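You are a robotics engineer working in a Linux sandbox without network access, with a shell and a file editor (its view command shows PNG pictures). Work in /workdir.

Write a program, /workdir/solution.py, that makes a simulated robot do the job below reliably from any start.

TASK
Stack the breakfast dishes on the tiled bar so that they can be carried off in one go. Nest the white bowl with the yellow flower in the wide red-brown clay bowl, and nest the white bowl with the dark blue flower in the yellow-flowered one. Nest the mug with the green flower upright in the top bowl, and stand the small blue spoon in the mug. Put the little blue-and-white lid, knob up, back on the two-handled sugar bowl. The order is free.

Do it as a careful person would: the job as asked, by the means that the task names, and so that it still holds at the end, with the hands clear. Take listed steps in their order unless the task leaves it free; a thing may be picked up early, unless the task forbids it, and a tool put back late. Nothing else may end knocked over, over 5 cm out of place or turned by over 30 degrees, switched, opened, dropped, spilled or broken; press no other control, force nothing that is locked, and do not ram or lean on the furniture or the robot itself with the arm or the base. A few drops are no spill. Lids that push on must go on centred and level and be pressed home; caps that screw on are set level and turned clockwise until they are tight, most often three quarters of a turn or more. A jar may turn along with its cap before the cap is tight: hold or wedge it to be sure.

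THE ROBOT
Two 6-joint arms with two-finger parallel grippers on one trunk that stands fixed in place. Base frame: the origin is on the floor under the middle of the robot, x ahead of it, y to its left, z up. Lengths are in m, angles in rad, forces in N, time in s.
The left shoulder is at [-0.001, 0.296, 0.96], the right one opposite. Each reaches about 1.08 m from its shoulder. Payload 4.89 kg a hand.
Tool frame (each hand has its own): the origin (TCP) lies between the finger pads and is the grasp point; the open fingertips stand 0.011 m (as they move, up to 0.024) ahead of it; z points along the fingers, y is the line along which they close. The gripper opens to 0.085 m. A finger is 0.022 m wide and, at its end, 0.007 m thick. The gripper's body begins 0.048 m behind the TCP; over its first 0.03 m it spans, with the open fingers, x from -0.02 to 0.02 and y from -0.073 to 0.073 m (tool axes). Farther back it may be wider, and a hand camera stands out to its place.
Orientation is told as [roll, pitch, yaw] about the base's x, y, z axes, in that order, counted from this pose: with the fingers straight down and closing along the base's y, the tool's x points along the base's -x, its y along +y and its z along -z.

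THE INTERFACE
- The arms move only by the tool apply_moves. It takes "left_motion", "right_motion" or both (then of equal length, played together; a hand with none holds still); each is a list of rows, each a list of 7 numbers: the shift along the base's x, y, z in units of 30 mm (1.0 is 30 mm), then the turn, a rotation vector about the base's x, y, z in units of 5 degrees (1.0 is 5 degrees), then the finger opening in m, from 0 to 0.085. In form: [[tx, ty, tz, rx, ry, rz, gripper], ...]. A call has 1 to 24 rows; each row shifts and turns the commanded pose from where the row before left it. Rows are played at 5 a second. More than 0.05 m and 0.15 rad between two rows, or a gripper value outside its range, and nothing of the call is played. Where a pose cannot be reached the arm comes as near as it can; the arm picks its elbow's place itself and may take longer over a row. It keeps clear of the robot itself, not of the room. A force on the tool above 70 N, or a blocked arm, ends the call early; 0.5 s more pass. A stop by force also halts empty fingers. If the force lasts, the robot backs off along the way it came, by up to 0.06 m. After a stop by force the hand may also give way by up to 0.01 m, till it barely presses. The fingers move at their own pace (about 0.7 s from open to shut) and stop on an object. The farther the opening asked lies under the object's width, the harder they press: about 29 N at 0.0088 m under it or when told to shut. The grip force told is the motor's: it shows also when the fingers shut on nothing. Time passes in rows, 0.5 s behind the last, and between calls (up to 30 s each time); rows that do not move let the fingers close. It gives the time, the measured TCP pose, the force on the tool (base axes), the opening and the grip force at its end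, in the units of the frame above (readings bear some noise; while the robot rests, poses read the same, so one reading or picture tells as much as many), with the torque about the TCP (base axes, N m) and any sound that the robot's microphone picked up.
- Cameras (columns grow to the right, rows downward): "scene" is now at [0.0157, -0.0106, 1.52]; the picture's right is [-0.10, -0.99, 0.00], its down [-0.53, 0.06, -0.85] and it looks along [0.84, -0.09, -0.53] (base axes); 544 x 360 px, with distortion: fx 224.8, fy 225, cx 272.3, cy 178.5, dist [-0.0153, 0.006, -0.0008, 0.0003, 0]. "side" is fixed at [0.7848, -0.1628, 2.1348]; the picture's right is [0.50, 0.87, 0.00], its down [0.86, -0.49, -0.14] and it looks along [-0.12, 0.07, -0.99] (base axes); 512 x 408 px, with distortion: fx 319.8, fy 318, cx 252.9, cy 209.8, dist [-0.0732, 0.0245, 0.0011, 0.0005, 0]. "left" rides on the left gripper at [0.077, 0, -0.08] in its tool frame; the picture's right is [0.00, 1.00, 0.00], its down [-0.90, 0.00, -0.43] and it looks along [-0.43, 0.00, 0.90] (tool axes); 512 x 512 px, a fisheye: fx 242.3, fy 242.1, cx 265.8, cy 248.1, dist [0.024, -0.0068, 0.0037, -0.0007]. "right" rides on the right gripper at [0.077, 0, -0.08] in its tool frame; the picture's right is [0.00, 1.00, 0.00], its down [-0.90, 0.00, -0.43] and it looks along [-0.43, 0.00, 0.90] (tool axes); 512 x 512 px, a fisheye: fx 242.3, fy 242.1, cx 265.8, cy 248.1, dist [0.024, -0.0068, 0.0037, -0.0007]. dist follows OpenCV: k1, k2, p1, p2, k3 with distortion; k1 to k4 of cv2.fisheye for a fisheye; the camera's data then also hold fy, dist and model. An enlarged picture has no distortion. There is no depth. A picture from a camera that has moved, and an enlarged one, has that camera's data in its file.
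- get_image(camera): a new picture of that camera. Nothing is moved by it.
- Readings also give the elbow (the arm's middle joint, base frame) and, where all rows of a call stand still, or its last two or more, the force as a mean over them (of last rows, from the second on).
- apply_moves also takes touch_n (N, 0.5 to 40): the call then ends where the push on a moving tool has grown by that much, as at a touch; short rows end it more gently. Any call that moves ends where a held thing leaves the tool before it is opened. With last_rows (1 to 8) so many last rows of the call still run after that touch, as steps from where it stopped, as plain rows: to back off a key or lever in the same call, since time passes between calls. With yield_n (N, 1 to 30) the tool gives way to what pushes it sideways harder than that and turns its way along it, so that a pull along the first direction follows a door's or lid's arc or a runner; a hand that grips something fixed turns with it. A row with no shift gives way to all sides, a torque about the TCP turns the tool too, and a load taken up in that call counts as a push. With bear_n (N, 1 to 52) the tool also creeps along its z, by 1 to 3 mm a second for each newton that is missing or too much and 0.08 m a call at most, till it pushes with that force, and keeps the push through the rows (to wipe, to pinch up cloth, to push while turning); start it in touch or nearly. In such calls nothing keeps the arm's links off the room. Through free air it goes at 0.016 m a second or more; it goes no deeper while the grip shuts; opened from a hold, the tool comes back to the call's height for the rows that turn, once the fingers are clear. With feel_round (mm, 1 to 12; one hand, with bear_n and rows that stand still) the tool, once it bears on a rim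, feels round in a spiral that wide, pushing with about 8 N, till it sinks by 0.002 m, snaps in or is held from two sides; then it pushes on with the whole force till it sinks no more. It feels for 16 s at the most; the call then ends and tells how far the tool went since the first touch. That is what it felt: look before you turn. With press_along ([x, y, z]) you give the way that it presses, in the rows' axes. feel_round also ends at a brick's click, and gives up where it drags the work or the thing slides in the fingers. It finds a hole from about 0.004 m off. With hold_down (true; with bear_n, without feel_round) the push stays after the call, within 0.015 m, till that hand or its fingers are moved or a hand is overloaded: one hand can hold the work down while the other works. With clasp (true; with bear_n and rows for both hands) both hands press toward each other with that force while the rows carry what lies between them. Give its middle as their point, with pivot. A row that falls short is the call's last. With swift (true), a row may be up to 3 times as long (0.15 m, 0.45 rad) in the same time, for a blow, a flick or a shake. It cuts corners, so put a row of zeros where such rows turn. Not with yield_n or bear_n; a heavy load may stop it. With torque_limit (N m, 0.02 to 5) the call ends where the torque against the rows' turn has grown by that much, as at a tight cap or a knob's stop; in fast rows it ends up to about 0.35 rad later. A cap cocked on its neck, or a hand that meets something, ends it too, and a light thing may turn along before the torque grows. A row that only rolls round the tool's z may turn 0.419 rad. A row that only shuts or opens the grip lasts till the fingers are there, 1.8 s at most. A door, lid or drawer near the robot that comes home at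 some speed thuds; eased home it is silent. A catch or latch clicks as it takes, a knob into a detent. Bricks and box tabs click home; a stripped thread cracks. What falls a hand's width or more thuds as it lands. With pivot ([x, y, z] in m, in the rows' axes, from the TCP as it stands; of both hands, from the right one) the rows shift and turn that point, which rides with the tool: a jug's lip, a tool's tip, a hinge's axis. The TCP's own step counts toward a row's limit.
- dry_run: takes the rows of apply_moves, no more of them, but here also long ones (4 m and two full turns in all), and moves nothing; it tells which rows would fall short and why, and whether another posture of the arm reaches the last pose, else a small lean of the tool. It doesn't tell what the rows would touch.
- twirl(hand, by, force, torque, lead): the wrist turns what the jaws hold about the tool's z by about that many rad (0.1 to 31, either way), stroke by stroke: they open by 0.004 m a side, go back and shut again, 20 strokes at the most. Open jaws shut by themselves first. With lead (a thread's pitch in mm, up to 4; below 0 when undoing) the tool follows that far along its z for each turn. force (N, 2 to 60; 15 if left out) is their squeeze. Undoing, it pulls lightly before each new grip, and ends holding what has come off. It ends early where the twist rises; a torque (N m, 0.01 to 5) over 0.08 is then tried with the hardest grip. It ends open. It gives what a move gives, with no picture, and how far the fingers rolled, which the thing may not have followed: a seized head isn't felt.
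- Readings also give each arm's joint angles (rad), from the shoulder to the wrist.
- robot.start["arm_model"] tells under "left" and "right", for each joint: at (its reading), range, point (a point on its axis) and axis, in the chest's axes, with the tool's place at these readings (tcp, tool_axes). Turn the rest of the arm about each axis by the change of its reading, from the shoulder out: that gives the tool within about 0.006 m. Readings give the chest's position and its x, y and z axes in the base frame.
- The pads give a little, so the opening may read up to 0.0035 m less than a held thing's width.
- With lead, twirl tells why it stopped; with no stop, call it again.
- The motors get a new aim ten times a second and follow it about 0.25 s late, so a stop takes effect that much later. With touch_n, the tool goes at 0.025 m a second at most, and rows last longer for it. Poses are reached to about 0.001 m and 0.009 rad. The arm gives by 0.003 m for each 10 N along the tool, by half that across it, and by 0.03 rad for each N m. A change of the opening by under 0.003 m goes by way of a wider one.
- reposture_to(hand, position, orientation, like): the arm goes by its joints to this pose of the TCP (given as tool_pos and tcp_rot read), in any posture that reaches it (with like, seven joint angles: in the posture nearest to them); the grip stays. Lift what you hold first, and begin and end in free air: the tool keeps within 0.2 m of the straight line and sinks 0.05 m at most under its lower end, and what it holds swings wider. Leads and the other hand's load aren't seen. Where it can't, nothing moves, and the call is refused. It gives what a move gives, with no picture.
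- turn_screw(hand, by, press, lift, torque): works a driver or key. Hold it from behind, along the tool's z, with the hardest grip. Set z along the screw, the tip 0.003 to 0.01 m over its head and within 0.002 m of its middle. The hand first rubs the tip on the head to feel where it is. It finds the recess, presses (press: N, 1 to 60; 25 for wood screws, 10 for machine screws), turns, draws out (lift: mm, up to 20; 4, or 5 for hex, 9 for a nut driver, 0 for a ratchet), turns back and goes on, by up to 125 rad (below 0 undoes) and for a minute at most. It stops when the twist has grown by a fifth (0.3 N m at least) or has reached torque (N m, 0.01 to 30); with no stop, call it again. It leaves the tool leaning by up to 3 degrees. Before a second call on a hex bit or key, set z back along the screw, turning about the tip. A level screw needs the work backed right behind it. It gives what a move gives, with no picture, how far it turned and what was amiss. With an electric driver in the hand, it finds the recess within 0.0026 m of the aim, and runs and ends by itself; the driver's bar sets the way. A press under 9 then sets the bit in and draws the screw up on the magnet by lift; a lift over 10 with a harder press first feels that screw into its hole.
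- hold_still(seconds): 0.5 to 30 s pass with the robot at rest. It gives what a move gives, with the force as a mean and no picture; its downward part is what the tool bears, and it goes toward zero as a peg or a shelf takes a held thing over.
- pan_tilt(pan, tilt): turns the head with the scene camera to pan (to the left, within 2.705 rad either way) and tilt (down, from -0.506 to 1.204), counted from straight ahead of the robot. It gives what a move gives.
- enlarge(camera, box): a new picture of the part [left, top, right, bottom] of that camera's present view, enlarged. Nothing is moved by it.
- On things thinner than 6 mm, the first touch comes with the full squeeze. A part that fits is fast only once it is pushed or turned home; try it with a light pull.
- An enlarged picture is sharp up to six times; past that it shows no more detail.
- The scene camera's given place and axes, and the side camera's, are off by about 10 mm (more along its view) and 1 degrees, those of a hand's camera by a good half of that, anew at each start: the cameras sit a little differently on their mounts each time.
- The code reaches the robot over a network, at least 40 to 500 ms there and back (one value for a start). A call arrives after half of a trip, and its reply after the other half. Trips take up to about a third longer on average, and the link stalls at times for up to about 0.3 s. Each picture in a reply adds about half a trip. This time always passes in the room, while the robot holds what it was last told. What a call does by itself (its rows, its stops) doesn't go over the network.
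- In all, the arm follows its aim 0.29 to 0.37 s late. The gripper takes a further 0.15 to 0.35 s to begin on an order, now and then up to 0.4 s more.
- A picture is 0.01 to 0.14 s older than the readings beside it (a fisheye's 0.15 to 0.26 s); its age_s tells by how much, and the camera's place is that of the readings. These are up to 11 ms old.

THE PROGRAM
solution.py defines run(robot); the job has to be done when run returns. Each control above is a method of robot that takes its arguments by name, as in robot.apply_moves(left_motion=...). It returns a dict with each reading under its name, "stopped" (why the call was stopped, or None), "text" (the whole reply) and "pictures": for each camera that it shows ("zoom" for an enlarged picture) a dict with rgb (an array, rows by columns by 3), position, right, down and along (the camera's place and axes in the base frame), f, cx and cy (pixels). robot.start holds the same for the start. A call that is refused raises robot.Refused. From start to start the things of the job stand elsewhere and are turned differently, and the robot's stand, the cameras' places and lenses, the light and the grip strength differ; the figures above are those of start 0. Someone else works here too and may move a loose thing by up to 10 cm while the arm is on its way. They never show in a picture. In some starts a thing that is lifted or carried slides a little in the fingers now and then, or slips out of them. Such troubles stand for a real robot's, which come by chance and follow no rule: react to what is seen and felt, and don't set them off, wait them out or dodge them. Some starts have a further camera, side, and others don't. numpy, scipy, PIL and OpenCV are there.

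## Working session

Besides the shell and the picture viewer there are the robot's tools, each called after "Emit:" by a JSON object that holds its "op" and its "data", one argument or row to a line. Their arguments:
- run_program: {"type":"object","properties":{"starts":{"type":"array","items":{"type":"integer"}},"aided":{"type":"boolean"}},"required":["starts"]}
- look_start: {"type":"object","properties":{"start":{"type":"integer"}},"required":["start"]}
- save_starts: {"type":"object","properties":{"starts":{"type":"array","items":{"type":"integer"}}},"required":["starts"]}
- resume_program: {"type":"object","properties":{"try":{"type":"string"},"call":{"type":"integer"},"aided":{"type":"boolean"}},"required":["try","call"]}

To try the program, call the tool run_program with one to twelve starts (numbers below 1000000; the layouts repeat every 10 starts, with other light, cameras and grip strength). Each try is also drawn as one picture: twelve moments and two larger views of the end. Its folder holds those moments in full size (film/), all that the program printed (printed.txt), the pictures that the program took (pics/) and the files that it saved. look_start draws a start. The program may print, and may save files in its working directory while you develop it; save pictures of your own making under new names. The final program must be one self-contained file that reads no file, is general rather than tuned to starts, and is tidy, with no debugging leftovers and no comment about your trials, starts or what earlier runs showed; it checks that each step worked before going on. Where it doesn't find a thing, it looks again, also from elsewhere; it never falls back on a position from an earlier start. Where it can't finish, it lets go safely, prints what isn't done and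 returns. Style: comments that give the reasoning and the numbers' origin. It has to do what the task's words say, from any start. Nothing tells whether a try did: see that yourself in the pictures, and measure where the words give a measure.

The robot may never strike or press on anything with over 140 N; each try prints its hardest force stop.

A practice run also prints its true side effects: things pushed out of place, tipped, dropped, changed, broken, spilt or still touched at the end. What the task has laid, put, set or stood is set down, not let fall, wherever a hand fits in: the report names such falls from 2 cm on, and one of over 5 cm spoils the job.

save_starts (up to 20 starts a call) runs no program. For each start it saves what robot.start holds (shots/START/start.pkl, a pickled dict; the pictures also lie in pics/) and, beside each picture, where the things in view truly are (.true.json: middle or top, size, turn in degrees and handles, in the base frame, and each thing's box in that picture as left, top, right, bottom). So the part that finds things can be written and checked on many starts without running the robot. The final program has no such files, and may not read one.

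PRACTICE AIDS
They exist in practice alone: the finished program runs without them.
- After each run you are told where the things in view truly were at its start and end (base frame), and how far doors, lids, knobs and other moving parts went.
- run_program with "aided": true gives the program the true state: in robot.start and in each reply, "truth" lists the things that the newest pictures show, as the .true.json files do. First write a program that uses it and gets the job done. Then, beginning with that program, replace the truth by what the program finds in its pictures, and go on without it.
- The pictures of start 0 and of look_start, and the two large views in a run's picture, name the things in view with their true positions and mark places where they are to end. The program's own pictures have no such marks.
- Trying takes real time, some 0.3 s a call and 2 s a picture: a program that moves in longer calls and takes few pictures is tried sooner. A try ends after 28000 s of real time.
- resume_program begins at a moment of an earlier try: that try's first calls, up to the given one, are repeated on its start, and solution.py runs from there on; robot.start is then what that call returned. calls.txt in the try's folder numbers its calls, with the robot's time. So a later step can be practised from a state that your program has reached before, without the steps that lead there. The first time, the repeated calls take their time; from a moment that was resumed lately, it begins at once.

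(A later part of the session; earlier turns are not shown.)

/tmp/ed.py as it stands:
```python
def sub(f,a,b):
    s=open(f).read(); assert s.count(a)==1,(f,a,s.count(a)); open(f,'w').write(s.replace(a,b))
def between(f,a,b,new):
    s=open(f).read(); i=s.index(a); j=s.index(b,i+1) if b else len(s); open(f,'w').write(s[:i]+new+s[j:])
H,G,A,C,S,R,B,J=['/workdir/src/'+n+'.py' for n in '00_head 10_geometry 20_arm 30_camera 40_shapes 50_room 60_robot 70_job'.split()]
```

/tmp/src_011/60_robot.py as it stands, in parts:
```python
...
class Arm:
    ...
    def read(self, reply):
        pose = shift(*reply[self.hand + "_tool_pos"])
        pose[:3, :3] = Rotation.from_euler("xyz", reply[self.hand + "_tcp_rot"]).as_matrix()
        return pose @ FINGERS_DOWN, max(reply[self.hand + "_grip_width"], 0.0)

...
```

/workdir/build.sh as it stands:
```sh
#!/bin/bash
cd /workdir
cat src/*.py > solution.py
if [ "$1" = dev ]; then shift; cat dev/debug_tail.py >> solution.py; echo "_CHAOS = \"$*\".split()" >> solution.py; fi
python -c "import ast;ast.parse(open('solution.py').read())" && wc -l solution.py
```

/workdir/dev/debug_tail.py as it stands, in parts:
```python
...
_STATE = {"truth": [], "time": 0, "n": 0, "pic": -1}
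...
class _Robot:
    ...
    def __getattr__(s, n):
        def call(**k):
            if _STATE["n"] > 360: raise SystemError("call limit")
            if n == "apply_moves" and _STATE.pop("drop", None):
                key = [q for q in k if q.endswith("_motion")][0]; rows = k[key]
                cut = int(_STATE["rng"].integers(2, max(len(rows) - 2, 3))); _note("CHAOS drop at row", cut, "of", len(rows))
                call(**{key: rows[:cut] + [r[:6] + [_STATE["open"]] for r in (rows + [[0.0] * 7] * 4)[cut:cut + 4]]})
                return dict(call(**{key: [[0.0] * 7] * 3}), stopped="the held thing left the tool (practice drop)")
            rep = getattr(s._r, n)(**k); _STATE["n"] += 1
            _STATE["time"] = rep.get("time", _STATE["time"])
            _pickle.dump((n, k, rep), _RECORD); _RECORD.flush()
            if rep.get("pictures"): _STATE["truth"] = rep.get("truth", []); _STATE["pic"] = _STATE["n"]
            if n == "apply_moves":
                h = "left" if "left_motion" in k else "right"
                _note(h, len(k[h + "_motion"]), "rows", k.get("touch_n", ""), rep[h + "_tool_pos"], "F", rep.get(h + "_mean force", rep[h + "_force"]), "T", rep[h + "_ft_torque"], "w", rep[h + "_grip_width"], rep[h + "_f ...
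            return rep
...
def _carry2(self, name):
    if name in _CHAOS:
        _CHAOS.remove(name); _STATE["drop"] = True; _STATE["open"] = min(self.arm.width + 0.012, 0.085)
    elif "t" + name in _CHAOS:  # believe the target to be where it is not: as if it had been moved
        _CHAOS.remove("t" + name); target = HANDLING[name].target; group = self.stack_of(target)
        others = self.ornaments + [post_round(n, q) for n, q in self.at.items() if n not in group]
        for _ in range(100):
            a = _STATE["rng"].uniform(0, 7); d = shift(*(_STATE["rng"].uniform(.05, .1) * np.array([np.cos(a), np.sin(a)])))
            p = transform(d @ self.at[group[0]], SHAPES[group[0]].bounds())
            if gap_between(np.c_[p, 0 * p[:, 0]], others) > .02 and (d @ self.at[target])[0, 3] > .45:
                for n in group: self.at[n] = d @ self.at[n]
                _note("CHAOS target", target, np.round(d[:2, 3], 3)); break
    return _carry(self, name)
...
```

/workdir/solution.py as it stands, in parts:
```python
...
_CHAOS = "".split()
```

View /workdir/runs/014_start66/film.png

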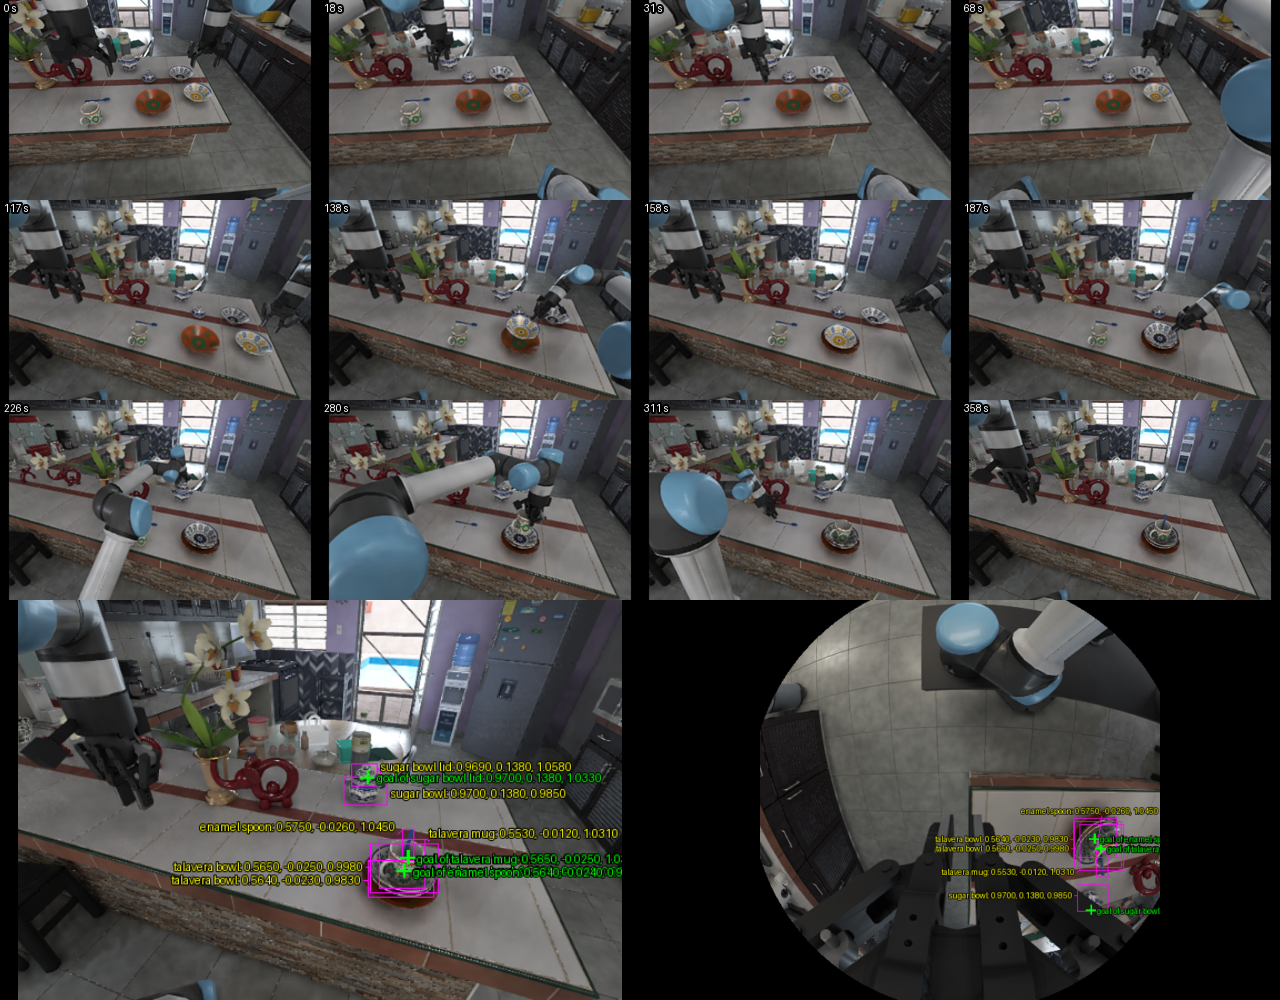

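```bash
cd /workdir/runs; for d in 014_*; do echo "== $d $(tail -1 $d/trace.txt)"; grep "LOWER" $d/trace.txt | sed 's/.*LOWER //; s/ spin [0-9]*//' | tr '\n' '|'; echo; grep "fit look\|fit sight\|standing" $d/trace.txt | awk '{for(i=1;i<=NF;i++) if($i=="fit"){printf "%s%s:%s ",substr($(i+1),1,1),substr($(i+2),1,2),substr($(i+3),2)} else if($i=="standing") printf "ST:%s ",$(i+1)}'; echo; done
```

```text
== 014_start64 [137 330.5] cpu 163 MB 475
yellow True high 0.9 droop 4.8|blue True high 3.8 droop 7.5|lid True high -0.2 droop 2.9|mug True high 2.7 droop 2.3|spoon True high -3.0 droop 1.2|
sye:.87 sye:.88 lye:.92 lye:.90 scl:.68 lye:.91 scl:.48 sye:.88 sbl:.84 sbl:.83 lbl:.87 lbl:.90 sye:.85 lbl:.90 sye:.04 sbl:.84 sli:.66 sli:.66 lli:.93 lli:.86 ssu:.73 lli:.86 ssu:.75 sli:.66 smu:.58 smu:.61 lmu:.93 lmu:.90 sbl:.75 lmu:.91 sbl:.72 smu:.65 ssp:.94 ssp:.95 lsp:.93 lsp:.92 smu:.65 smu:.70 ST:0.92 
== 014_start65 [136 355.9] cpu 167 MB 474
yellow True high 0.6 droop 6.4|blue True high 4.7 droop 5.5|lid True high 0.0 droop 0.4|mug True high 2.7 droop 1.8|spoon True high -4.0 droop 0.4|
sye:.85 sye:.82 lye:.93 lye:.94 scl:.78 lye:.94 scl:.62 sye:.85 sbl:.83 sbl:.82 lbl:.92 lbl:.92 sye:.85 lbl:.93 sye:.27 sbl:.85 sli:.65 sli:.65 lli:.91 lli:.84 ssu:.71 lli:.84 ssu:.70 sli:.69 smu:.63 smu:.65 lmu:.93 lmu:.88 sbl:.74 lmu:.88 sbl:.66 smu:.65 ssp:.95 ssp:.95 lsp:.94 lsp:.91 smu:.55 smu:.65 ST:0.18 ST:0.93 
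== 014_start66 [141 357.8] cpu 191 MB 467
yellow True high 0.8 droop 10.5|blue True high 5.8 droop 3.8|lid True high 0.1 droop 0.8|mug True high -1.7 droop 4.8|spoon True high -2.9 droop 6.1|
sye:.85 sye:.84 lye:.92 lye:.94 scl:.75 lye:.94 scl:.67 sye:.84 sbl:.84 sbl:.82 lbl:.94 lbl:.94 sye:.83 lbl:.94 sye:.36 sbl:.84 sli:.64 sli:.65 lli:.93 lli:.86 ssu:.73 lli:.86 ssu:.69 sli:.68 smu:.00 smu:.61 smu:.59 lmu:.91 lmu:.87 sbl:.71 lmu:.88 sbl:.64 smu:.67 ssp:.95 ssp:.95 lsp:.92 lsp:.91 smu:.69 smu:.65 ST:0.92 
== 014_start67 [135 394.0] cpu 176 MB 482
yellow True high 1.4 droop 0.1|blue True high 4.2 droop 4.6|lid True high 0.4 droop 0.3|mug True high 3.1 droop 2.1|spoon True high -6.8 droop 1.6|
sye:.86 sye:.86 lye:.91 lye:.92 scl:.71 lye:.92 scl:.58 sye:.86 sbl:.85 sbl:.85 lbl:.95 lbl:.94 sye:.86 lbl:.95 sye:.39 sbl:.86 sli:.63 sli:.64 lli:.93 lli:.87 ssu:.74 lli:.87 ssu:.75 sli:.65 smu:.65 smu:.58 lmu:.92 lmu:.90 sbl:.76 lmu:.90 sbl:.69 smu:.66 ssp:.95 ssp:.95 lsp:.93 lsp:.91 smu:.60 smu:.68 ST:0.92 
== 014_start68 [128 328.1] cpu 174 MB 471
yellow True high -1.4 droop 7.9|blue True high 3.9 droop 2.5|lid True high 0.1 droop 2.3|mug True high -2.0 droop 2.4|spoon True high -5.5 droop 2.5|
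sye:.83 sye:.84 lye:.92 lye:.90 scl:.76 lye:.90 scl:.59 sye:.86 sbl:.84 sbl:.82 lbl:.93 lbl:.92 sye:.85 lbl:.90 sye:.24 sbl:.85 sli:.67 sli:.67 lli:.91 lli:.80 ssu:.73 lli:.80 ssu:.73 sli:.71 smu:.62 smu:.62 lmu:.94 lmu:.93 sbl:.72 lmu:.93 sbl:.58 smu:.61 ssp:.95 ssp:.95 lsp:.94 lsp:.92 smu:.68 smu:.66 ST:0.86 
== 014_start69 [134 368.6] cpu 176 MB 474
yellow True high 1.3 droop 1.9|blue True high 5.3 droop 8.1|lid True high 0.8 droop 0.6|mug True high 0.6 droop 2.2|spoon True high -4.4 droop 0.5|
sye:.86 sye:.86 lye:.94 lye:.92 scl:.79 lye:.92 scl:.64 sye:.87 sbl:.84 sbl:.81 lbl:.90 lbl:.92 sye:.87 lbl:.90 sye:.15 sbl:.87 sli:.65 sli:.67 lli:.91 lli:.79 ssu:.73 lli:.79 ssu:.73 sli:.66 smu:.59 smu:.61 lmu:.93 lmu:.89 sbl:.79 lmu:.90 sbl:.73 smu:.56 ssp:.94 ssp:.95 lsp:.93 lsp:.91 smu:.67 smu:.69 ST:0.92 
```

Emit:
{"op": "run_program", "data": {
  "starts": [70,71,72,73,74,75]
}}

```text
start 70: the program ran to its end; ended at 448 s after 164 calls; force stops 0; side effects: none; picture: runs/015_start70/film.png
truly, at the start (base frame, m): talavera bowl middle [0.583, -0.306, 0.969], turned 35.0 degrees; talavera bowl middle [0.972, -0.276, 0.969], turned -37.0 degrees; talavera mug middle [0.47, 0.206, 0.986], turned -172.0 degrees; enamel spoon middle [0.664, 0.338, 0.942], turned -129.0 degrees; talavera mug top [0.487, 0.209, 0.944], turned -172.0 degrees; sugar bowl lid middle [0.94, -0.026, 0.974], turned -15.0 degrees; sugar bowl middle [0.922, 0.153, 0.985], turned -34.0 degrees; clay bowl middle [0.598, -0.053, 0.965], turned 18.0 degrees
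truly, at the end (base frame, m): talavera bowl middle [0.596, -0.052, 0.983], turned 45.0 degrees; talavera bowl middle [0.597, -0.053, 0.998], turned -18.0 degrees; talavera mug middle [0.58, -0.049, 1.031], turned 168.0 degrees; enamel spoon middle [0.606, -0.049, 1.045], turned -161.0 degrees; talavera mug top [0.597, -0.052, 0.989], turned 168.0 degrees; sugar bowl lid middle [0.921, 0.153, 1.058], turned -5.0 degrees; sugar bowl middle [0.922, 0.153, 0.985], turned -34.0 degrees
Setback: stopped in row 14 (left hand): the held thing left the tool; the commanded pose is now the measured one.
Looking round for the spoon.
Setback: the spoon has left the fingers.
Looking round for the spoon.
Done: yellow-flowered bowl to clay bowl.
Done: blue-flowered bowl to yellow-flowered bowl.
Done: lid to sugar bowl.
Done: mug to blue-flowered bowl.
Done: spoon to mug.

start 71: the program ran to its end; ended at 363 s after 129 calls; force stops 0; side effects: none; picture: runs/015_start71/film.png
truly, at the start (base frame, m): talavera bowl middle [0.514, -0.31, 0.969], turned 178.0 degrees; talavera bowl middle [0.923, -0.308, 0.969], turned -117.0 degrees; talavera mug middle [0.659, 0.198, 0.986], turned 26.0 degrees; enamel spoon middle [0.552, 0.242, 0.942], turned 83.0 degrees; talavera mug top [0.643, 0.19, 0.944], turned 26.0 degrees; sugar bowl lid middle [0.905, -0.069, 0.974], turned -66.0 degrees; sugar bowl middle [0.994, 0.22, 0.985], turned 90.0 degrees; clay bowl middle [0.543, -0.029, 0.965], turned 17.0 degrees
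truly, at the end (base frame, m): talavera bowl middle [0.544, -0.029, 0.983], turned -172.0 degrees; talavera bowl middle [0.545, -0.03, 0.998], turned -88.0 degrees; talavera mug middle [0.562, -0.028, 1.031], turned 6.0 degrees; enamel spoon middle [0.551, -0.038, 1.046], turned 129.0 degrees; talavera mug top [0.545, -0.03, 0.989], turned 6.0 degrees; sugar bowl lid middle [0.993, 0.22, 1.058], turned -46.0 degrees; sugar bowl middle [0.994, 0.22, 0.985], turned 90.0 degrees
Done: yellow-flowered bowl to clay bowl.
Done: blue-flowered bowl to yellow-flowered bowl.
Done: lid to sugar bowl.
Done: mug to blue-flowered bowl.
Done: spoon to mug.

start 72: the program ran to its end; ended at 388 s after 148 calls; force stops 0; side effects: none; picture: runs/015_start72/film.png
truly, at the start (base frame, m): talavera bowl middle [0.507, -0.23, 0.969], turned -59.0 degrees; talavera bowl middle [0.962, -0.083, 0.969], turned -95.0 degrees; talavera mug middle [0.464, 0.529, 0.986], turned 123.0 degrees; enamel spoon middle [0.507, 0.696, 0.942], turned 114.0 degrees; talavera mug top [0.473, 0.514, 0.944], turned 123.0 degrees; sugar bowl lid middle [0.733, 0.017, 0.974], turned 123.0 degrees; sugar bowl middle [0.973, 0.247, 0.985], turned 85.0 degrees; clay bowl middle [0.464, 0.099, 0.965], turned 0.0 degrees
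truly, at the end (base frame, m): talavera bowl middle [0.463, 0.098, 0.983], turned -59.0 degrees; talavera bowl middle [0.463, 0.099, 0.998], turned -74.0 degrees; talavera mug middle [0.468, 0.115, 1.031], turned 73.0 degrees; enamel spoon middle [0.461, 0.089, 1.045], turned 80.0 degrees; talavera mug top [0.463, 0.1, 0.989], turned 73.0 degrees; sugar bowl lid middle [0.972, 0.247, 1.058], turned 143.0 degrees; sugar bowl middle [0.973, 0.247, 0.985], turned 85.0 degrees
Setback: the blue-flowered bowl does not sit in the fingers as it should.
Done: yellow-flowered bowl to clay bowl.
Done: blue-flowered bowl to yellow-flowered bowl.
Done: lid to sugar bowl.
Done: mug to blue-flowered bowl.
Done: spoon to mug.

start 73: the program ran to its end; ended at 367 s after 143 calls; force stops 0; side effects: none; picture: runs/015_start73/film.png
truly, at the start (base frame, m): talavera bowl middle [0.625, -0.32, 0.969], turned -5.0 degrees; talavera bowl middle [1.04, -0.299, 0.969], turned 51.0 degrees; talavera mug middle [0.688, 0.18, 0.986], turned -45.0 degrees; enamel spoon middle [0.588, 0.431, 0.942], turned 176.0 degrees; talavera mug top [0.676, 0.192, 0.944], turned -45.0 degrees; sugar bowl lid middle [0.931, -0.096, 0.974], turned -102.0 degrees; sugar bowl middle [0.973, 0.194, 0.985], turned 167.0 degrees; clay bowl middle [0.664, -0.113, 0.965], turned -83.0 degrees
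truly, at the end (base frame, m): talavera bowl middle [0.66, -0.113, 0.983], turned 6.0 degrees; talavera bowl middle [0.658, -0.112, 0.998], turned 57.0 degrees; talavera mug middle [0.665, -0.127, 1.031], turned -65.0 degrees; enamel spoon middle [0.666, -0.116, 1.046], turned 142.0 degrees; talavera mug top [0.658, -0.111, 0.989], turned -65.0 degrees; sugar bowl lid middle [0.97, 0.193, 1.058], turned -42.0 degrees; sugar bowl middle [0.973, 0.194, 0.985], turned 167.0 degrees
Looking round for the blue-flowered bowl.
Looking round for the spoon.
Done: yellow-flowered bowl to clay bowl.
Done: blue-flowered bowl to yellow-flowered bowl.
Done: lid to sugar bowl.
Done: mug to blue-flowered bowl.
Done: spoon to mug.

start 74: the program ran to its end; ended at 352 s after 136 calls; force stops 0; side effects: none; picture: runs/015_start74/film.png
truly, at the start (base frame, m): talavera bowl middle [0.533, -0.268, 0.969], turned -125.0 degrees; talavera bowl middle [0.839, -0.201, 0.969], turned 94.0 degrees; talavera mug middle [0.563, 0.283, 0.986], turned 35.0 degrees; enamel spoon middle [0.523, 0.51, 0.942], turned -76.0 degrees; talavera mug top [0.549, 0.273, 0.944], turned 35.0 degrees; sugar bowl lid middle [0.804, -0.005, 0.974], turned -98.0 degrees; sugar bowl middle [0.897, 0.159, 0.985], turned -142.0 degrees; clay bowl middle [0.506, -0.02, 0.965], turned -90.0 degrees
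truly, at the end (base frame, m): talavera bowl middle [0.503, -0.02, 0.983], turned -104.0 degrees; talavera bowl middle [0.501, -0.019, 0.998], turned 113.0 degrees; talavera mug middle [0.517, -0.017, 1.032], turned 5.0 degrees; enamel spoon middle [0.51, -0.02, 1.047], turned 172.0 degrees; talavera mug top [0.5, -0.019, 0.99], turned 5.0 degrees; sugar bowl lid middle [0.897, 0.159, 1.058], turned -85.0 degrees; sugar bowl middle [0.897, 0.159, 0.985], turned -142.0 degrees
Looking round for the lid.
Done: yellow-flowered bowl to clay bowl.
Done: blue-flowered bowl to yellow-flowered bowl.
Done: lid to sugar bowl.
Done: mug to blue-flowered bowl.
Done: spoon to mug.

start 75: the program ran to its end; ended at 375 s after 146 calls; force stops 0; side effects: none; picture: runs/015_start75/film.png
truly, at the start (base frame, m): talavera bowl middle [0.638, -0.335, 0.969], turned 97.0 degrees; talavera bowl middle [0.958, -0.366, 0.969], turned -159.0 degrees; talavera mug middle [0.447, 0.32, 0.986], turned -169.0 degrees; enamel spoon middle [0.632, 0.292, 0.942], turned -136.0 degrees; talavera mug top [0.464, 0.323, 0.944], turned -169.0 degrees; sugar bowl lid middle [0.851, -0.161, 0.974], turned 122.0 degrees; sugar bowl middle [0.936, 0.116, 0.985], turned -51.0 degrees; clay bowl middle [0.588, -0.115, 0.965], turned -105.0 degrees
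truly, at the end (base frame, m): talavera bowl middle [0.588, -0.116, 0.983], turned 117.0 degrees; talavera bowl middle [0.588, -0.117, 0.998], turned -140.0 degrees; talavera mug middle [0.573, -0.109, 1.032], turned 150.0 degrees; enamel spoon middle [0.598, -0.121, 1.045], turned 151.0 degrees; talavera mug top [0.587, -0.118, 0.989], turned 150.0 degrees; sugar bowl lid middle [0.935, 0.117, 1.058], turned 135.0 degrees; sugar bowl middle [0.936, 0.116, 0.985], turned -51.0 degrees
Looking round for the lid.
Looking round for the spoon.
Done: yellow-flowered bowl to clay bowl.
Done: blue-flowered bowl to yellow-flowered bowl.
Done: lid to sugar bowl.
Done: mug to blue-flowered bowl.
Done: spoon to mug.
```

```bash
cd /workdir/runs; awk '/HOLD spoon/{p=1} p' 015_start70/trace.txt | cut -c1-150 | head -48; echo; awk '/HOLD blue/{p=1} /HOLD lid/{p=0} p' 015_start72/trace.txt | cut -c1-150 | head -22; for s in 73 74 75; do grep -B3 -A8 "Looking round" 015_start$s/trace.txt | grep -v rows | cut -c1-120; echo; done
```

```text
[107 309.1] HOLD spoon left lean 15 rel 15 az -180 handle 190 joints [-0.2  0.5  1.4  1.7  1.4  0.7]
[108 316.6] left 20 rows  [0.7075, 0.3895, 1.0316] F [0.51, -0.05, -0.74] T [-0.02, 0.05, 0.01] w 0.0263 0.1  
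[109 316.6]   fit sight spoon 0.95 at [0.6641 0.3368 0.94  ] tilt 0.0
[110 320.0] left 7 rows  [0.6992, 0.38, 1.0044] F [-0.18, -0.36, -0.48] T [0.0, -0.01, -0.01] w 0.026 0.0  
[111 321.7] left 3 rows  [0.7009, 0.3816, 1.0037] F [0.19, -0.12, -0.14] T [-0.03, 0.01, -0.01] w 0.0265 0.0  
[112 324.6] left 9 rows 2.5 [0.6941, 0.3736, 0.9723] F [0.03, -0.01, 0.18] T [-0.02, -0.01, -0.01] w 0.0262 0.1  
[113 324.6]   fit sight spoon 0.95 at [0.664  0.3371 0.94  ] tilt 0.0
[114 327.2] left 3 rows  [0.6939, 0.3738, 0.9695] F [-0.04, 0.11, 0.18] T [-0.03, 0.0, 0.04] w 0.0262 0.1  
[115 329.2] left 12 rows 2 [0.6941, 0.3742, 0.9656] F [0.4, -0.3, 0.4] T [0.02, 0.01, 0.01] w 0.0262 0.0 stopped in row 6 (left hand): the force on th
[116 331.5] left 3 rows  [0.694, 0.3743, 0.9661] F [-0.5, 0.36, 0.89] T [0.0, 0.05, -0.04] w 0.0099 27.5  
[117 334.0] left 7 rows  [0.6947, 0.3746, 1.0009] F [-0.1, -0.25, 0.05] T [0.01, 0.02, -0.04] w 0.0099 27.7  
[118 334.0]   fit look spoon 0.94 at [0.665  0.3369 0.975 ] tilt 0.3
[119 338.6] left 15 rows  [0.5751, 0.1991, 1.0419] F [0.3, 0.0, 0.5] T [0.01, -0.01, 0.03] w 0.0 21.2 stopped in row 14 (left hand): the held thing le
[119 338.6] PRINT Setback: stopped in row 14 (left hand): the held thing left the tool; the commanded pose is now the measured one.
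[120 340.9] left 3 rows  [0.5755, 0.1996, 1.0415] F [-0.14, -0.14, -0.07] T [0.0, -0.01, 0.0] w 0.0259 0.0  
[121 343.5] left 8 rows  [0.5687, 0.2026, 1.0652] F [0.21, 0.04, 0.42] T [-0.04, 0.01, -0.01] w 0.0259 0.0  
[122 345.8] left 6 rows  [0.554, 0.2088, 1.108] F [-0.26, 0.06, 0.39] T [-0.02, 0.01, -0.02] w 0.0259 0.1  
[122 345.8] PRINT Looking round for the spoon.
[123 348.8] left 9 rows  [0.5958, 0.1637, 1.1603] F [-0.23, -0.29, 0.17] T [0.01, 0.01, 0.02] w 0.0259 0.0  
[125 351.7] left 5 rows  [0.5934, 0.2557, 1.1605] F [-0.21, 0.55, -0.03] T [0.06, -0.02, 0.0] w 0.0259 0.0  
[126 351.7]   fit best_fits spoon 0.96 at [0.5933 0.2511 0.94  ] tilt 0.0
[126 351.7]   fit best_fits spoon 0.96 at [0.5932 0.2511 0.94  ] tilt 0.0
[126 351.7]   fit best_fits spoon 0.96 at [0.5933 0.2511 0.94  ] tilt 0.0
[126 351.7]   standing 0.00 at [ 0.5857 -0.0488  1.0477] tilt 54.8
[126 351.7] HOLD spoon left lean 15 rel 15 az -180 handle 190 joints [-0.   0.4  1.5  1.7  1.4  0.5]
[127 358.7] left 12 rows  [0.647, 0.2852, 1.0317] F [-0.11, -0.14, -0.37] T [-0.03, 0.0, 0.0] w 0.0259 0.0  
[128 358.7]   fit sight spoon 0.95 at [0.5931 0.2509 0.94  ] tilt 0.0
[129 361.9] left 7 rows  [0.6422, 0.2827, 1.005] F [0.13, 0.06, 0.02] T [0.0, 0.0, 0.0] w 0.0259 0.0  
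[130 365.0] left 10 rows 2.5 [0.6321, 0.2782, 0.9708] F [-0.07, -0.23, 0.12] T [-0.01, 0.01, 0.02] w 0.0259 0.1  
[131 365.0]   fit sight spoon 0.95 at [0.5928 0.251  0.94  ] tilt 0.0
[132 367.5] left 3 rows  [0.6323, 0.2773, 0.9696] F [0.19, 0.02, -0.36] T [-0.02, -0.01, -0.01] w 0.0259 0.0  
[133 369.8] left 13 rows 2 [0.6331, 0.277, 0.966] F [0.2, 0.4, 0.7] T [0.04, 0.03, 0.04] w 0.0259 0.0 stopped in row 6 (left hand): the force on the t
[134 372.1] left 3 rows  [0.6336, 0.2762, 0.9663] F [-0.07, 0.08, 1.24] T [0.02, 0.02, -0.01] w 0.0098 27.7  
[135 374.5] left 7 rows  [0.6323, 0.2766, 1.002] F [-0.19, 0.15, 0.0] T [-0.02, -0.02, 0.02] w 0.0 22.7  
[136 374.5] PRINT Setback: the spoon has left the fingers.
[137 377.3] left 3 rows  [0.6324, 0.2766, 1.0019] F [-0.13, -0.01, -0.1] T [-0.01, 0.01, 0.02] w 0.0259 0.0  
[138 380.0] left 8 rows  [0.6369, 0.2806, 1.025] F [-0.14, -0.12, 0.08] T [0.03, 0.04, -0.01] w 0.0259 0.0  
[139 382.3] left 6 rows  [0.6475, 0.2864, 1.0693] F [-0.04, 0.1, 0.02] T [-0.02, 0.0, -0.03] w 0.0259 0.1  
[139 382.3] PRINT Looking round for the spoon.
[140 385.7] left 11 rows  [0.6375, 0.2374, 1.1613] F [0.13, 0.12, 0.33] T [0.04, -0.02, 0.02] w 0.0259 0.1  
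[142 388.6] left 5 rows  [0.6369, 0.3268, 1.1602] F [-0.23, 0.5, -0.19] T [0.02, 0.01, 0.02] w 0.0259 0.1  
[143 388.6]   fit best_fits spoon 0.95 at [0.5993 0.2519 0.94  ] tilt 0.0
[143 388.6]   fit best_fits spoon 0.95 at [0.5994 0.252  0.94  ] tilt 0.0
[143 388.6]   standing 0.00 at [ 0.5751 -0.0512  1.0531] tilt 63.5
[143 388.6] HOLD spoon left lean 15 rel 15 az -180 handle 190 joints [-0.   0.4  1.5  1.7  1.4  0.5]
[144 395.1] left 11 rows  [0.6554, 0.2864, 1.0344] F [0.36, 0.5, -0.77] T [0.04, 0.0, 0.02] w 0.0259 0.1  
[145 395.1]   fit sight spoon 0.95 at [0.5991 0.252  0.94  ] tilt 0.0
[146 398.6] left 8 rows  [0.6484, 0.281, 1.0029] F [0.19, 0.07, -0.23] T [-0.01, -0.01, 0.0] w 0.0259 0.1  

[ 49 162.1] HOLD blue right lean 44 rel 44 az -160 handle 120 joints [0.2 0.7 1.3 2.8 1.4 1.4]
[ 50 168.8] right 24 rows  [0.8374, -0.1285, 1.052] F [0.46, -0.12, 0.2] T [0.01, -0.02, 0.01] w 0.0362 0.0  
[ 51 168.8]   fit sight blue 0.86 at [ 0.9626 -0.0845  0.94  ] tilt 0.0
[ 52 172.0] right 8 rows  [0.8574, -0.1236, 1.029] F [0.1, -0.03, -0.12] T [0.01, -0.03, 0.03] w 0.0362 0.1  
[ 53 175.1] right 11 rows 2.5 [0.885, -0.1115, 1.0001] F [0.01, 0.3, 0.1] T [0.01, 0.0, 0.01] w 0.0362 0.1  
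[ 54 175.1]   fit sight blue 0.85 at [ 0.9633 -0.0845  0.94  ] tilt 0.0
[ 55 177.3] right 3 rows  [0.8843, -0.1128, 1.0001] F [0.04, 0.03, 0.08] T [0.01, 0.02, 0.02] w 0.0362 0.1  
[ 56 179.3] right 3 rows  [0.8844, -0.1128, 1.0005] F [0.42, -0.06, 0.78] T [0.07, -0.05, -0.03] w 0.0042 40.3  
[ 57 181.9] right 7 rows  [0.8846, -0.1128, 1.0344] F [0.12, 0.18, -2.94] T [-0.11, 0.19, 0.02] w 0.0061 42.1  
[ 58 181.9]   fit look blue 0.21 at [ 0.963  -0.0893  0.974 ] tilt 2.2
[ 58 181.9]   fit look blue 0.33 at [ 0.9501 -0.1041  0.9602] tilt 15.4
[ 58 181.9] PRINT Setback: the blue-flowered bowl does not sit in the fingers as it should.
[ 58 181.9] SETDOWN blue
[ 59 186.8] right 3 rows  [0.8848, -0.1128, 1.0306] F [-0.05, -0.06, -3.16] T [-0.07, 0.24, 0.03] w 0.0061 42.8  
[ 60 189.9] right 23 rows 2 [0.8846, -0.1139, 1.0095] F [0.5, -0.1, -2.5] T [-0.09, 0.25, 0.0] w 0.0044 41.3 stopped in row 11 (right hand): the force
[ 61 191.8] right 5 rows  [0.8866, -0.1131, 1.0119] F [-0.49, -0.26, -0.2] T [0.0, -0.01, -0.02] w 0.0108 0.0  
[ 62 194.3] right 8 rows  [0.8712, -0.1187, 1.03] F [0.17, 0.12, -0.18] T [0.0, -0.01, -0.02] w 0.0108 0.1  
[ 63 196.4] right 6 rows  [0.8411, -0.1299, 1.0629] F [-0.18, -0.05, -0.08] T [0.01, 0.04, -0.01] w 0.0108 0.1  
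[ 63 196.4]   set at [ 0.963 -0.085  0.94 ]
[ 63 196.4] HOLD blue right lean 44 rel 44 az -110 handle 120 joints [-0.   0.9  0.9  2.1  0.8  0.4]
[ 64 200.0] right 12 rows  [0.9175, -0.2081, 1.05] F [0.2, 0.21, -0.18] T [0.01, -0.01, -0.03] w 0.0361 0.1  
[ 65 200.0]   fit sight blue 0.87 at [ 0.9668 -0.0818  0.94  ] tilt 0.0
[ 49 154.8] HOLD blue right lean 44 rel 44 az 180 handle 310 joints [-0.   0.8  1.2  2.8  1.6 -1.6]
[ 51 160.6]   fit sight blue 0.05 at [ 1.0473 -0.3112  0.94  ] tilt 0.0
[ 51 160.6] PRINT Looking round for the blue-flowered bowl.
[ 55 168.0]   fit best_fits blue 0.89 at [ 0.9917 -0.2269  0.94  ] tilt 0.0
[ 55 168.0] HOLD blue right lean 44 rel 44 az -170 handle 310 joints [0.  0.7 1.4 2.8 1.5 1.5]
[ 57 175.9]   fit sight blue 0.84 at [ 0.9927 -0.2275  0.94  ] tilt 0.0
--
[138 353.0]   fit sight mug 0.68 at [ 0.6581 -0.1115  0.9865] tilt 1.2
[138 353.0]   standing 0.41 at [ 0.6739 -0.1161  1.0503] tilt 57.7
[138 353.0] PRINT Looking round for the spoon.
[142 360.1]   fit best_fits spoon 0.42 at [ 0.8823 -0.3172  0.94  ] tilt 0.0
[142 360.1]   standing 0.93 at [ 0.6688 -0.1171  1.0489] tilt 55.9
[142 360.1] SEATED mug True [-0.5 -0.9  0.3] 1.2
[142 360.1] SEATED spoon True [16.1 -2.1 19.7] 55.9
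[143 366.9] PRINT Done: yellow-flowered bowl to clay bowl.

[ 72 207.8]   fit sight lid 0.20 at [ 0.8171 -0.0012  0.94  ] tilt 0.0
[ 72 207.8] PRINT Looking round for the lid.
[ 76 213.1]   fit best_fits lid 0.67 at [0.8536 0.0085 0.94  ] tilt 0.0
[ 76 213.1] HOLD lid left lean 35 rel 35 az 180 handle 30 joints [0.4 0.8 1.1 2.4 1.8 0.3]
[ 78 221.5]   fit sight lid 0.66 at [0.8537 0.0088 0.94  ] tilt 0.0

[ 74 213.6]   fit sight lid 0.04 at [ 0.8524 -0.1629  0.94  ] tilt 0.0
[ 74 213.6] PRINT Looking round for the lid.
[ 78 218.7]   fit best_fits lid 0.71 at [ 0.9103 -0.0811  0.94  ] tilt 0.0
[ 78 218.7] HOLD lid left lean 35 rel 35 az 160 handle 190 joints [0.4 1.  0.6 2.2 1.6 0. ]
[ 80 226.4]   fit sight lid 0.66 at [ 0.9107 -0.081   0.94  ] tilt 0.0
--
[141 360.5]   fit sight mug 0.73 at [ 0.588  -0.1177  0.9864] tilt 1.6
[141 360.5]   standing 0.25 at [ 0.6011 -0.1228  1.0481] tilt 53.3
[141 360.5] PRINT Looking round for the spoon.
[145 368.0]   standing 0.93 at [ 0.6022 -0.1218  1.0482] tilt 53.7
[145 368.0] SEATED mug True [-1.4 -0.5  0.3] 1.6
[145 368.0] SEATED spoon True [15.8  4.7 19.1] 53.7
[146 374.7] PRINT Done: yellow-flowered bowl to clay bowl.
[146 374.7] PRINT Done: blue-flowered bowl to yellow-flowered bowl.
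```

```bash
cd /workdir && python - <<'E'
exec(open('/tmp/ed.py').read())
D='/workdir/dev/debug_tail.py'
sub(D,"""cut = int(_STATE["rng"].integers(2, max(len(rows) - 2, 3)));""","""cut = int(_STATE["rng"].integers(max(2, len(rows) - 8) if _STATE.pop("late", 0) else 2, max(len(rows) - 2, 3)));""")
sub(D,"""    if name in _CHAOS:
""","""    if name + "+" in _CHAOS:
        _CHAOS.remove(name + "+"); _CHAOS.append(name); _STATE["late"] = 1
    if name in _CHAOS:
""")
E
./build.sh dev yellow blue spoon+
```

```text
1716 solution.py
```

Emit:
{"op": "run_program", "data": {
  "starts": [76,77,78,79,80,81],
  "aided": true
}}

```text
start 76: the program ran to its end; ended at 954 s after 283 calls; force stops 0; side effects: talavera bowl broken; picture: runs/016_start76/film.png
truly, at the start (base frame, m): talavera bowl middle [0.614, -0.274, 0.969], turned -98.0 degrees; talavera bowl middle [0.819, -0.217, 0.969], turned 13.0 degrees; talavera mug middle [0.473, 0.281, 0.986], turned 152.0 degrees; enamel spoon middle [0.63, 0.297, 0.942], turned -88.0 degrees; talavera mug top [0.488, 0.273, 0.944], turned 152.0 degrees; sugar bowl lid middle [0.827, -0.002, 0.974], turned 171.0 degrees; sugar bowl middle [0.97, 0.138, 0.985], turned 97.0 degrees; clay bowl middle [0.563, -0.023, 0.965], turned -4.0 degrees
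truly, at the end (base frame, m): talavera bowl middle [11.878, -49.444, -59.995], turned 23.0 degrees; talavera bowl middle [0.671, -0.107, 0.979], turned 26.0 degrees; talavera mug middle [0.473, 0.281, 0.986], turned 152.0 degrees; enamel spoon middle [0.63, 0.297, 0.942], turned -88.0 degrees; talavera mug top [0.488, 0.273, 0.944], turned 152.0 degrees; sugar bowl lid middle [0.971, 0.137, 1.058], turned -179.0 degrees; sugar bowl middle [0.97, 0.138, 0.985], turned 97.0 degrees
Setback: the held thing left the tool (practice drop).
Looking round for the yellow-flowered bowl.
Setback: the held thing left the tool (practice drop).
Looking round for the blue-flowered bowl.
Setback: the fingers met something on their way to the blue-flowered bowl.
Setback: the fingers met something on their way to the blue-flowered bowl.
Looking round for the yellow-flowered bowl.
Looking round for the yellow-flowered bowl.
Setback: the yellow-flowered bowl is not near its last place.
Looking round for the yellow-flowered bowl.
Looking round for the yellow-flowered bowl.
Setback: the yellow-flowered bowl is not near its last place.
Looking round for the yellow-flowered bowl.
Looking round for the yellow-flowered bowl.
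Setback: the yellow-flowered bowl is not near its last place.
Looking round for the yellow-flowered bowl.
Looking round for the yellow-flowered bowl.
Setback: the yellow-flowered bowl is not near its last place.
Setback: stopped in row 4 (right hand): the held thing left the tool; the commanded pose is now the measured one.
Looking round for the yellow-flowered bowl.
Setback: the yellow-flowered bowl is nowhere to be seen.
Done: yellow-flowered bowl to clay bowl.
NOT done: blue-flowered bowl to yellow-flowered bowl.
Done: lid to sugar bowl.
NOT done: mug to blue-flowered bowl.
NOT done: spoon to mug.

start 77: the program ran to its end; ended at 565 s after 236 calls; force stops 0; side effects: none; picture: runs/016_start77/film.png
truly, at the start (base frame, m): talavera bowl middle [0.614, -0.355, 0.969], turned -128.0 degrees; talavera bowl middle [0.907, -0.256, 0.969], turned -47.0 degrees; talavera mug middle [0.465, 0.274, 0.986], turned 98.0 degrees; enamel spoon middle [0.47, 0.499, 0.942], turned 42.0 degrees; talavera mug top [0.467, 0.257, 0.944], turned 98.0 degrees; sugar bowl lid middle [0.894, -0.052, 0.974], turned 11.0 degrees; sugar bowl middle [0.949, 0.131, 0.985], turned 173.0 degrees; clay bowl middle [0.514, -0.092, 0.965], turned 80.0 degrees
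truly, at the end (base frame, m): talavera bowl middle [0.513, -0.092, 0.983], turned -36.0 degrees; talavera bowl middle [0.512, -0.092, 0.998], turned -47.0 degrees; talavera mug middle [0.519, -0.076, 1.032], turned 68.0 degrees; enamel spoon middle [0.518, -0.1, 1.045], turned 133.0 degrees; talavera mug top [0.512, -0.091, 0.989], turned 68.0 degrees; sugar bowl lid middle [0.949, 0.131, 1.058], turned 20.0 degrees; sugar bowl middle [0.949, 0.131, 0.985], turned 173.0 degrees
Setback: the held thing left the tool (practice drop).
Looking round for the yellow-flowered bowl.
Setback: the yellow-flowered bowl has slid 5 mm out of the fingers.
Setback: the held thing left the tool (practice drop).
Looking round for the blue-flowered bowl.
Setback: stopped in row 9 (left hand): the held thing left the tool; the commanded pose is now the measured one.
Looking round for the lid.
Looking round for the spoon.
Setback: the held thing left the tool (practice drop).
Looking round for the spoon.
Done: yellow-flowered bowl to clay bowl.
Done: blue-flowered bowl to yellow-flowered bowl.
Done: lid to sugar bowl.
Done: mug to blue-flowered bowl.
Done: spoon to mug.

start 78: the program ran to its end; ended at 531 s after 197 calls; force stops 0; side effects: none; picture: runs/016_start78/film.png
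truly, at the start (base frame, m): talavera bowl middle [0.539, -0.295, 0.969], turned -12.0 degrees; talavera bowl middle [0.792, -0.294, 0.969], turned -16.0 degrees; talavera mug middle [0.426, 0.112, 0.986], turned 96.0 degrees; enamel spoon middle [0.553, 0.155, 0.942], turned -121.0 degrees; talavera mug top [0.428, 0.095, 0.944], turned 96.0 degrees; sugar bowl lid middle [0.679, -0.108, 0.974], turned 133.0 degrees; sugar bowl middle [0.962, 0.261, 0.985], turned 179.0 degrees; clay bowl middle [0.445, -0.089, 0.965], turned 91.0 degrees
truly, at the end (base frame, m): talavera bowl middle [0.442, -0.088, 0.983], turned -1.0 degrees; talavera bowl middle [0.442, -0.088, 0.998], turned -9.0 degrees; talavera mug middle [0.443, -0.071, 1.031], turned 86.0 degrees; enamel spoon middle [0.452, -0.085, 1.045], turned -160.0 degrees; talavera mug top [0.442, -0.087, 0.989], turned 86.0 degrees; sugar bowl lid middle [0.963, 0.259, 1.058], turned -147.0 degrees; sugar bowl middle [0.962, 0.261, 0.985], turned 179.0 degrees
Setback: the held thing left the tool (practice drop).
Looking round for the yellow-flowered bowl.
Setback: the held thing left the tool (practice drop).
Looking round for the blue-flowered bowl.
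Looking round for the mug.
Setback: the held thing left the tool (practice drop).
Looking round for the spoon.
Done: yellow-flowered bowl to clay bowl.
Done: blue-flowered bowl to yellow-flowered bowl.
Done: lid to sugar bowl.
Done: mug to blue-flowered bowl.
Done: spoon to mug.

start 79: the program ran to its end; ended at 471 s after 177 calls; force stops 0; side effects: none; picture: runs/016_start79/film.png
truly, at the start (base frame, m): talavera bowl middle [0.5, -0.34, 0.969], turned 75.0 degrees; talavera bowl middle [0.965, -0.309, 0.969], turned -40.0 degrees; talavera mug middle [0.541, 0.131, 0.986], turned -94.0 degrees; enamel spoon middle [0.415, 0.508, 0.942], turned -55.0 degrees; talavera mug top [0.542, 0.148, 0.944], turned -94.0 degrees; sugar bowl lid middle [0.833, -0.103, 0.974], turned 106.0 degrees; sugar bowl middle [0.816, 0.162, 0.985], turned 40.0 degrees; clay bowl middle [0.464, -0.113, 0.965], turned -88.0 degrees
truly, at the end (base frame, m): talavera bowl middle [0.472, -0.123, 0.983], turned 95.0 degrees; talavera bowl middle [0.471, -0.122, 0.998], turned -9.0 degrees; talavera mug middle [0.462, -0.136, 1.032], turned -123.0 degrees; enamel spoon middle [0.469, -0.13, 1.047], turned 87.0 degrees; talavera mug top [0.472, -0.121, 0.99], turned -123.0 degrees; sugar bowl lid middle [0.815, 0.162, 1.058], turned 126.0 degrees; sugar bowl middle [0.816, 0.162, 0.985], turned 40.0 degrees
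Setback: the held thing left the tool (practice drop).
Looking round for the yellow-flowered bowl.
Setback: the held thing left the tool (practice drop).
Looking round for the blue-flowered bowl.
Setback: the held thing left the tool (practice drop).
Looking round for the spoon.
Done: yellow-flowered bowl to clay bowl.
Done: blue-flowered bowl to yellow-flowered bowl.
Done: lid to sugar bowl.
Done: mug to blue-flowered bowl.
Done: spoon to mug.

start 80: the program ran to its end; ended at 421 s after 175 calls; force stops 0; side effects: none; picture: runs/016_start80/film.png
truly, at the start (base frame, m): talavera bowl middle [0.583, -0.306, 0.969], turned 35.0 degrees; talavera bowl middle [0.972, -0.276, 0.969], turned -37.0 degrees; talavera mug middle [0.47, 0.207, 0.986], turned -172.0 degrees; enamel spoon middle [0.664, 0.338, 0.942], turned -129.0 degrees; talavera mug top [0.487, 0.209, 0.944], turned -172.0 degrees; sugar bowl lid middle [0.94, -0.026, 0.974], turned -15.0 degrees; sugar bowl middle [0.922, 0.153, 0.985], turned -34.0 degrees; clay bowl middle [0.598, -0.053, 0.965], turned 18.0 degrees
truly, at the end (base frame, m): talavera bowl middle [0.597, -0.064, 0.983], turned 57.0 degrees; talavera bowl middle [0.597, -0.064, 0.998], turned -25.0 degrees; talavera mug middle [0.58, -0.06, 1.031], turned 167.0 degrees; enamel spoon middle [0.607, -0.061, 1.045], turned -161.0 degrees; talavera mug top [0.596, -0.064, 0.989], turned 167.0 degrees; sugar bowl lid middle [0.921, 0.153, 1.058], turned -5.0 degrees; sugar bowl middle [0.922, 0.153, 0.985], turned -34.0 degrees
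Looking round for the yellow-flowered bowl.
Setback: the held thing left the tool (practice drop).
Looking round for the yellow-flowered bowl.
Setback: the held thing left the tool (practice drop).
Looking round for the blue-flowered bowl.
Setback: the held thing left the tool (practice drop).
Looking round for the spoon.
Done: yellow-flowered bowl to clay bowl.
Done: blue-flowered bowl to yellow-flowered bowl.
Done: lid to sugar bowl.
Done: mug to blue-flowered bowl.
Done: spoon to mug.

start 81: the program ran to its end; ended at 554 s after 202 calls; force stops 0; side effects: enamel spoon was dropped, not set down; picture: runs/016_start81/film.png
truly, at the start (base frame, m): talavera bowl middle [0.514, -0.31, 0.969], turned 178.0 degrees; talavera bowl middle [0.923, -0.308, 0.969], turned -117.0 degrees; talavera mug middle [0.659, 0.198, 0.986], turned 26.0 degrees; enamel spoon middle [0.552, 0.242, 0.942], turned 83.0 degrees; talavera mug top [0.643, 0.19, 0.944], turned 26.0 degrees; sugar bowl lid middle [0.905, -0.069, 0.974], turned -66.0 degrees; sugar bowl middle [0.994, 0.22, 0.985], turned 90.0 degrees; clay bowl middle [0.543, -0.029, 0.965], turned 17.0 degrees
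truly, at the end (base frame, m): talavera bowl middle [0.545, -0.039, 0.983], turned -165.0 degrees; talavera bowl middle [0.548, -0.041, 0.998], turned -102.0 degrees; talavera mug middle [0.564, -0.04, 1.032], turned 5.0 degrees; enamel spoon middle [0.511, 0.022, 1.027], turned -92.0 degrees; talavera mug top [0.548, -0.04, 0.989], turned 5.0 degrees; sugar bowl lid middle [0.993, 0.22, 1.058], turned -45.0 degrees; sugar bowl middle [0.994, 0.22, 0.985], turned 90.0 degrees
Setback: the held thing left the tool (practice drop).
Looking round for the yellow-flowered bowl.
Setback: the held thing left the tool (practice drop).
Looking round for the blue-flowered bowl.
Setback: the held thing left the tool (practice drop).
Looking round for the spoon.
Setback: the spoon is nowhere to be seen.
Done: yellow-flowered bowl to clay bowl.
Done: blue-flowered bowl to yellow-flowered bowl.
Done: lid to sugar bowl.
Done: mug to blue-flowered bowl.
NOT done: spoon to mug.
```

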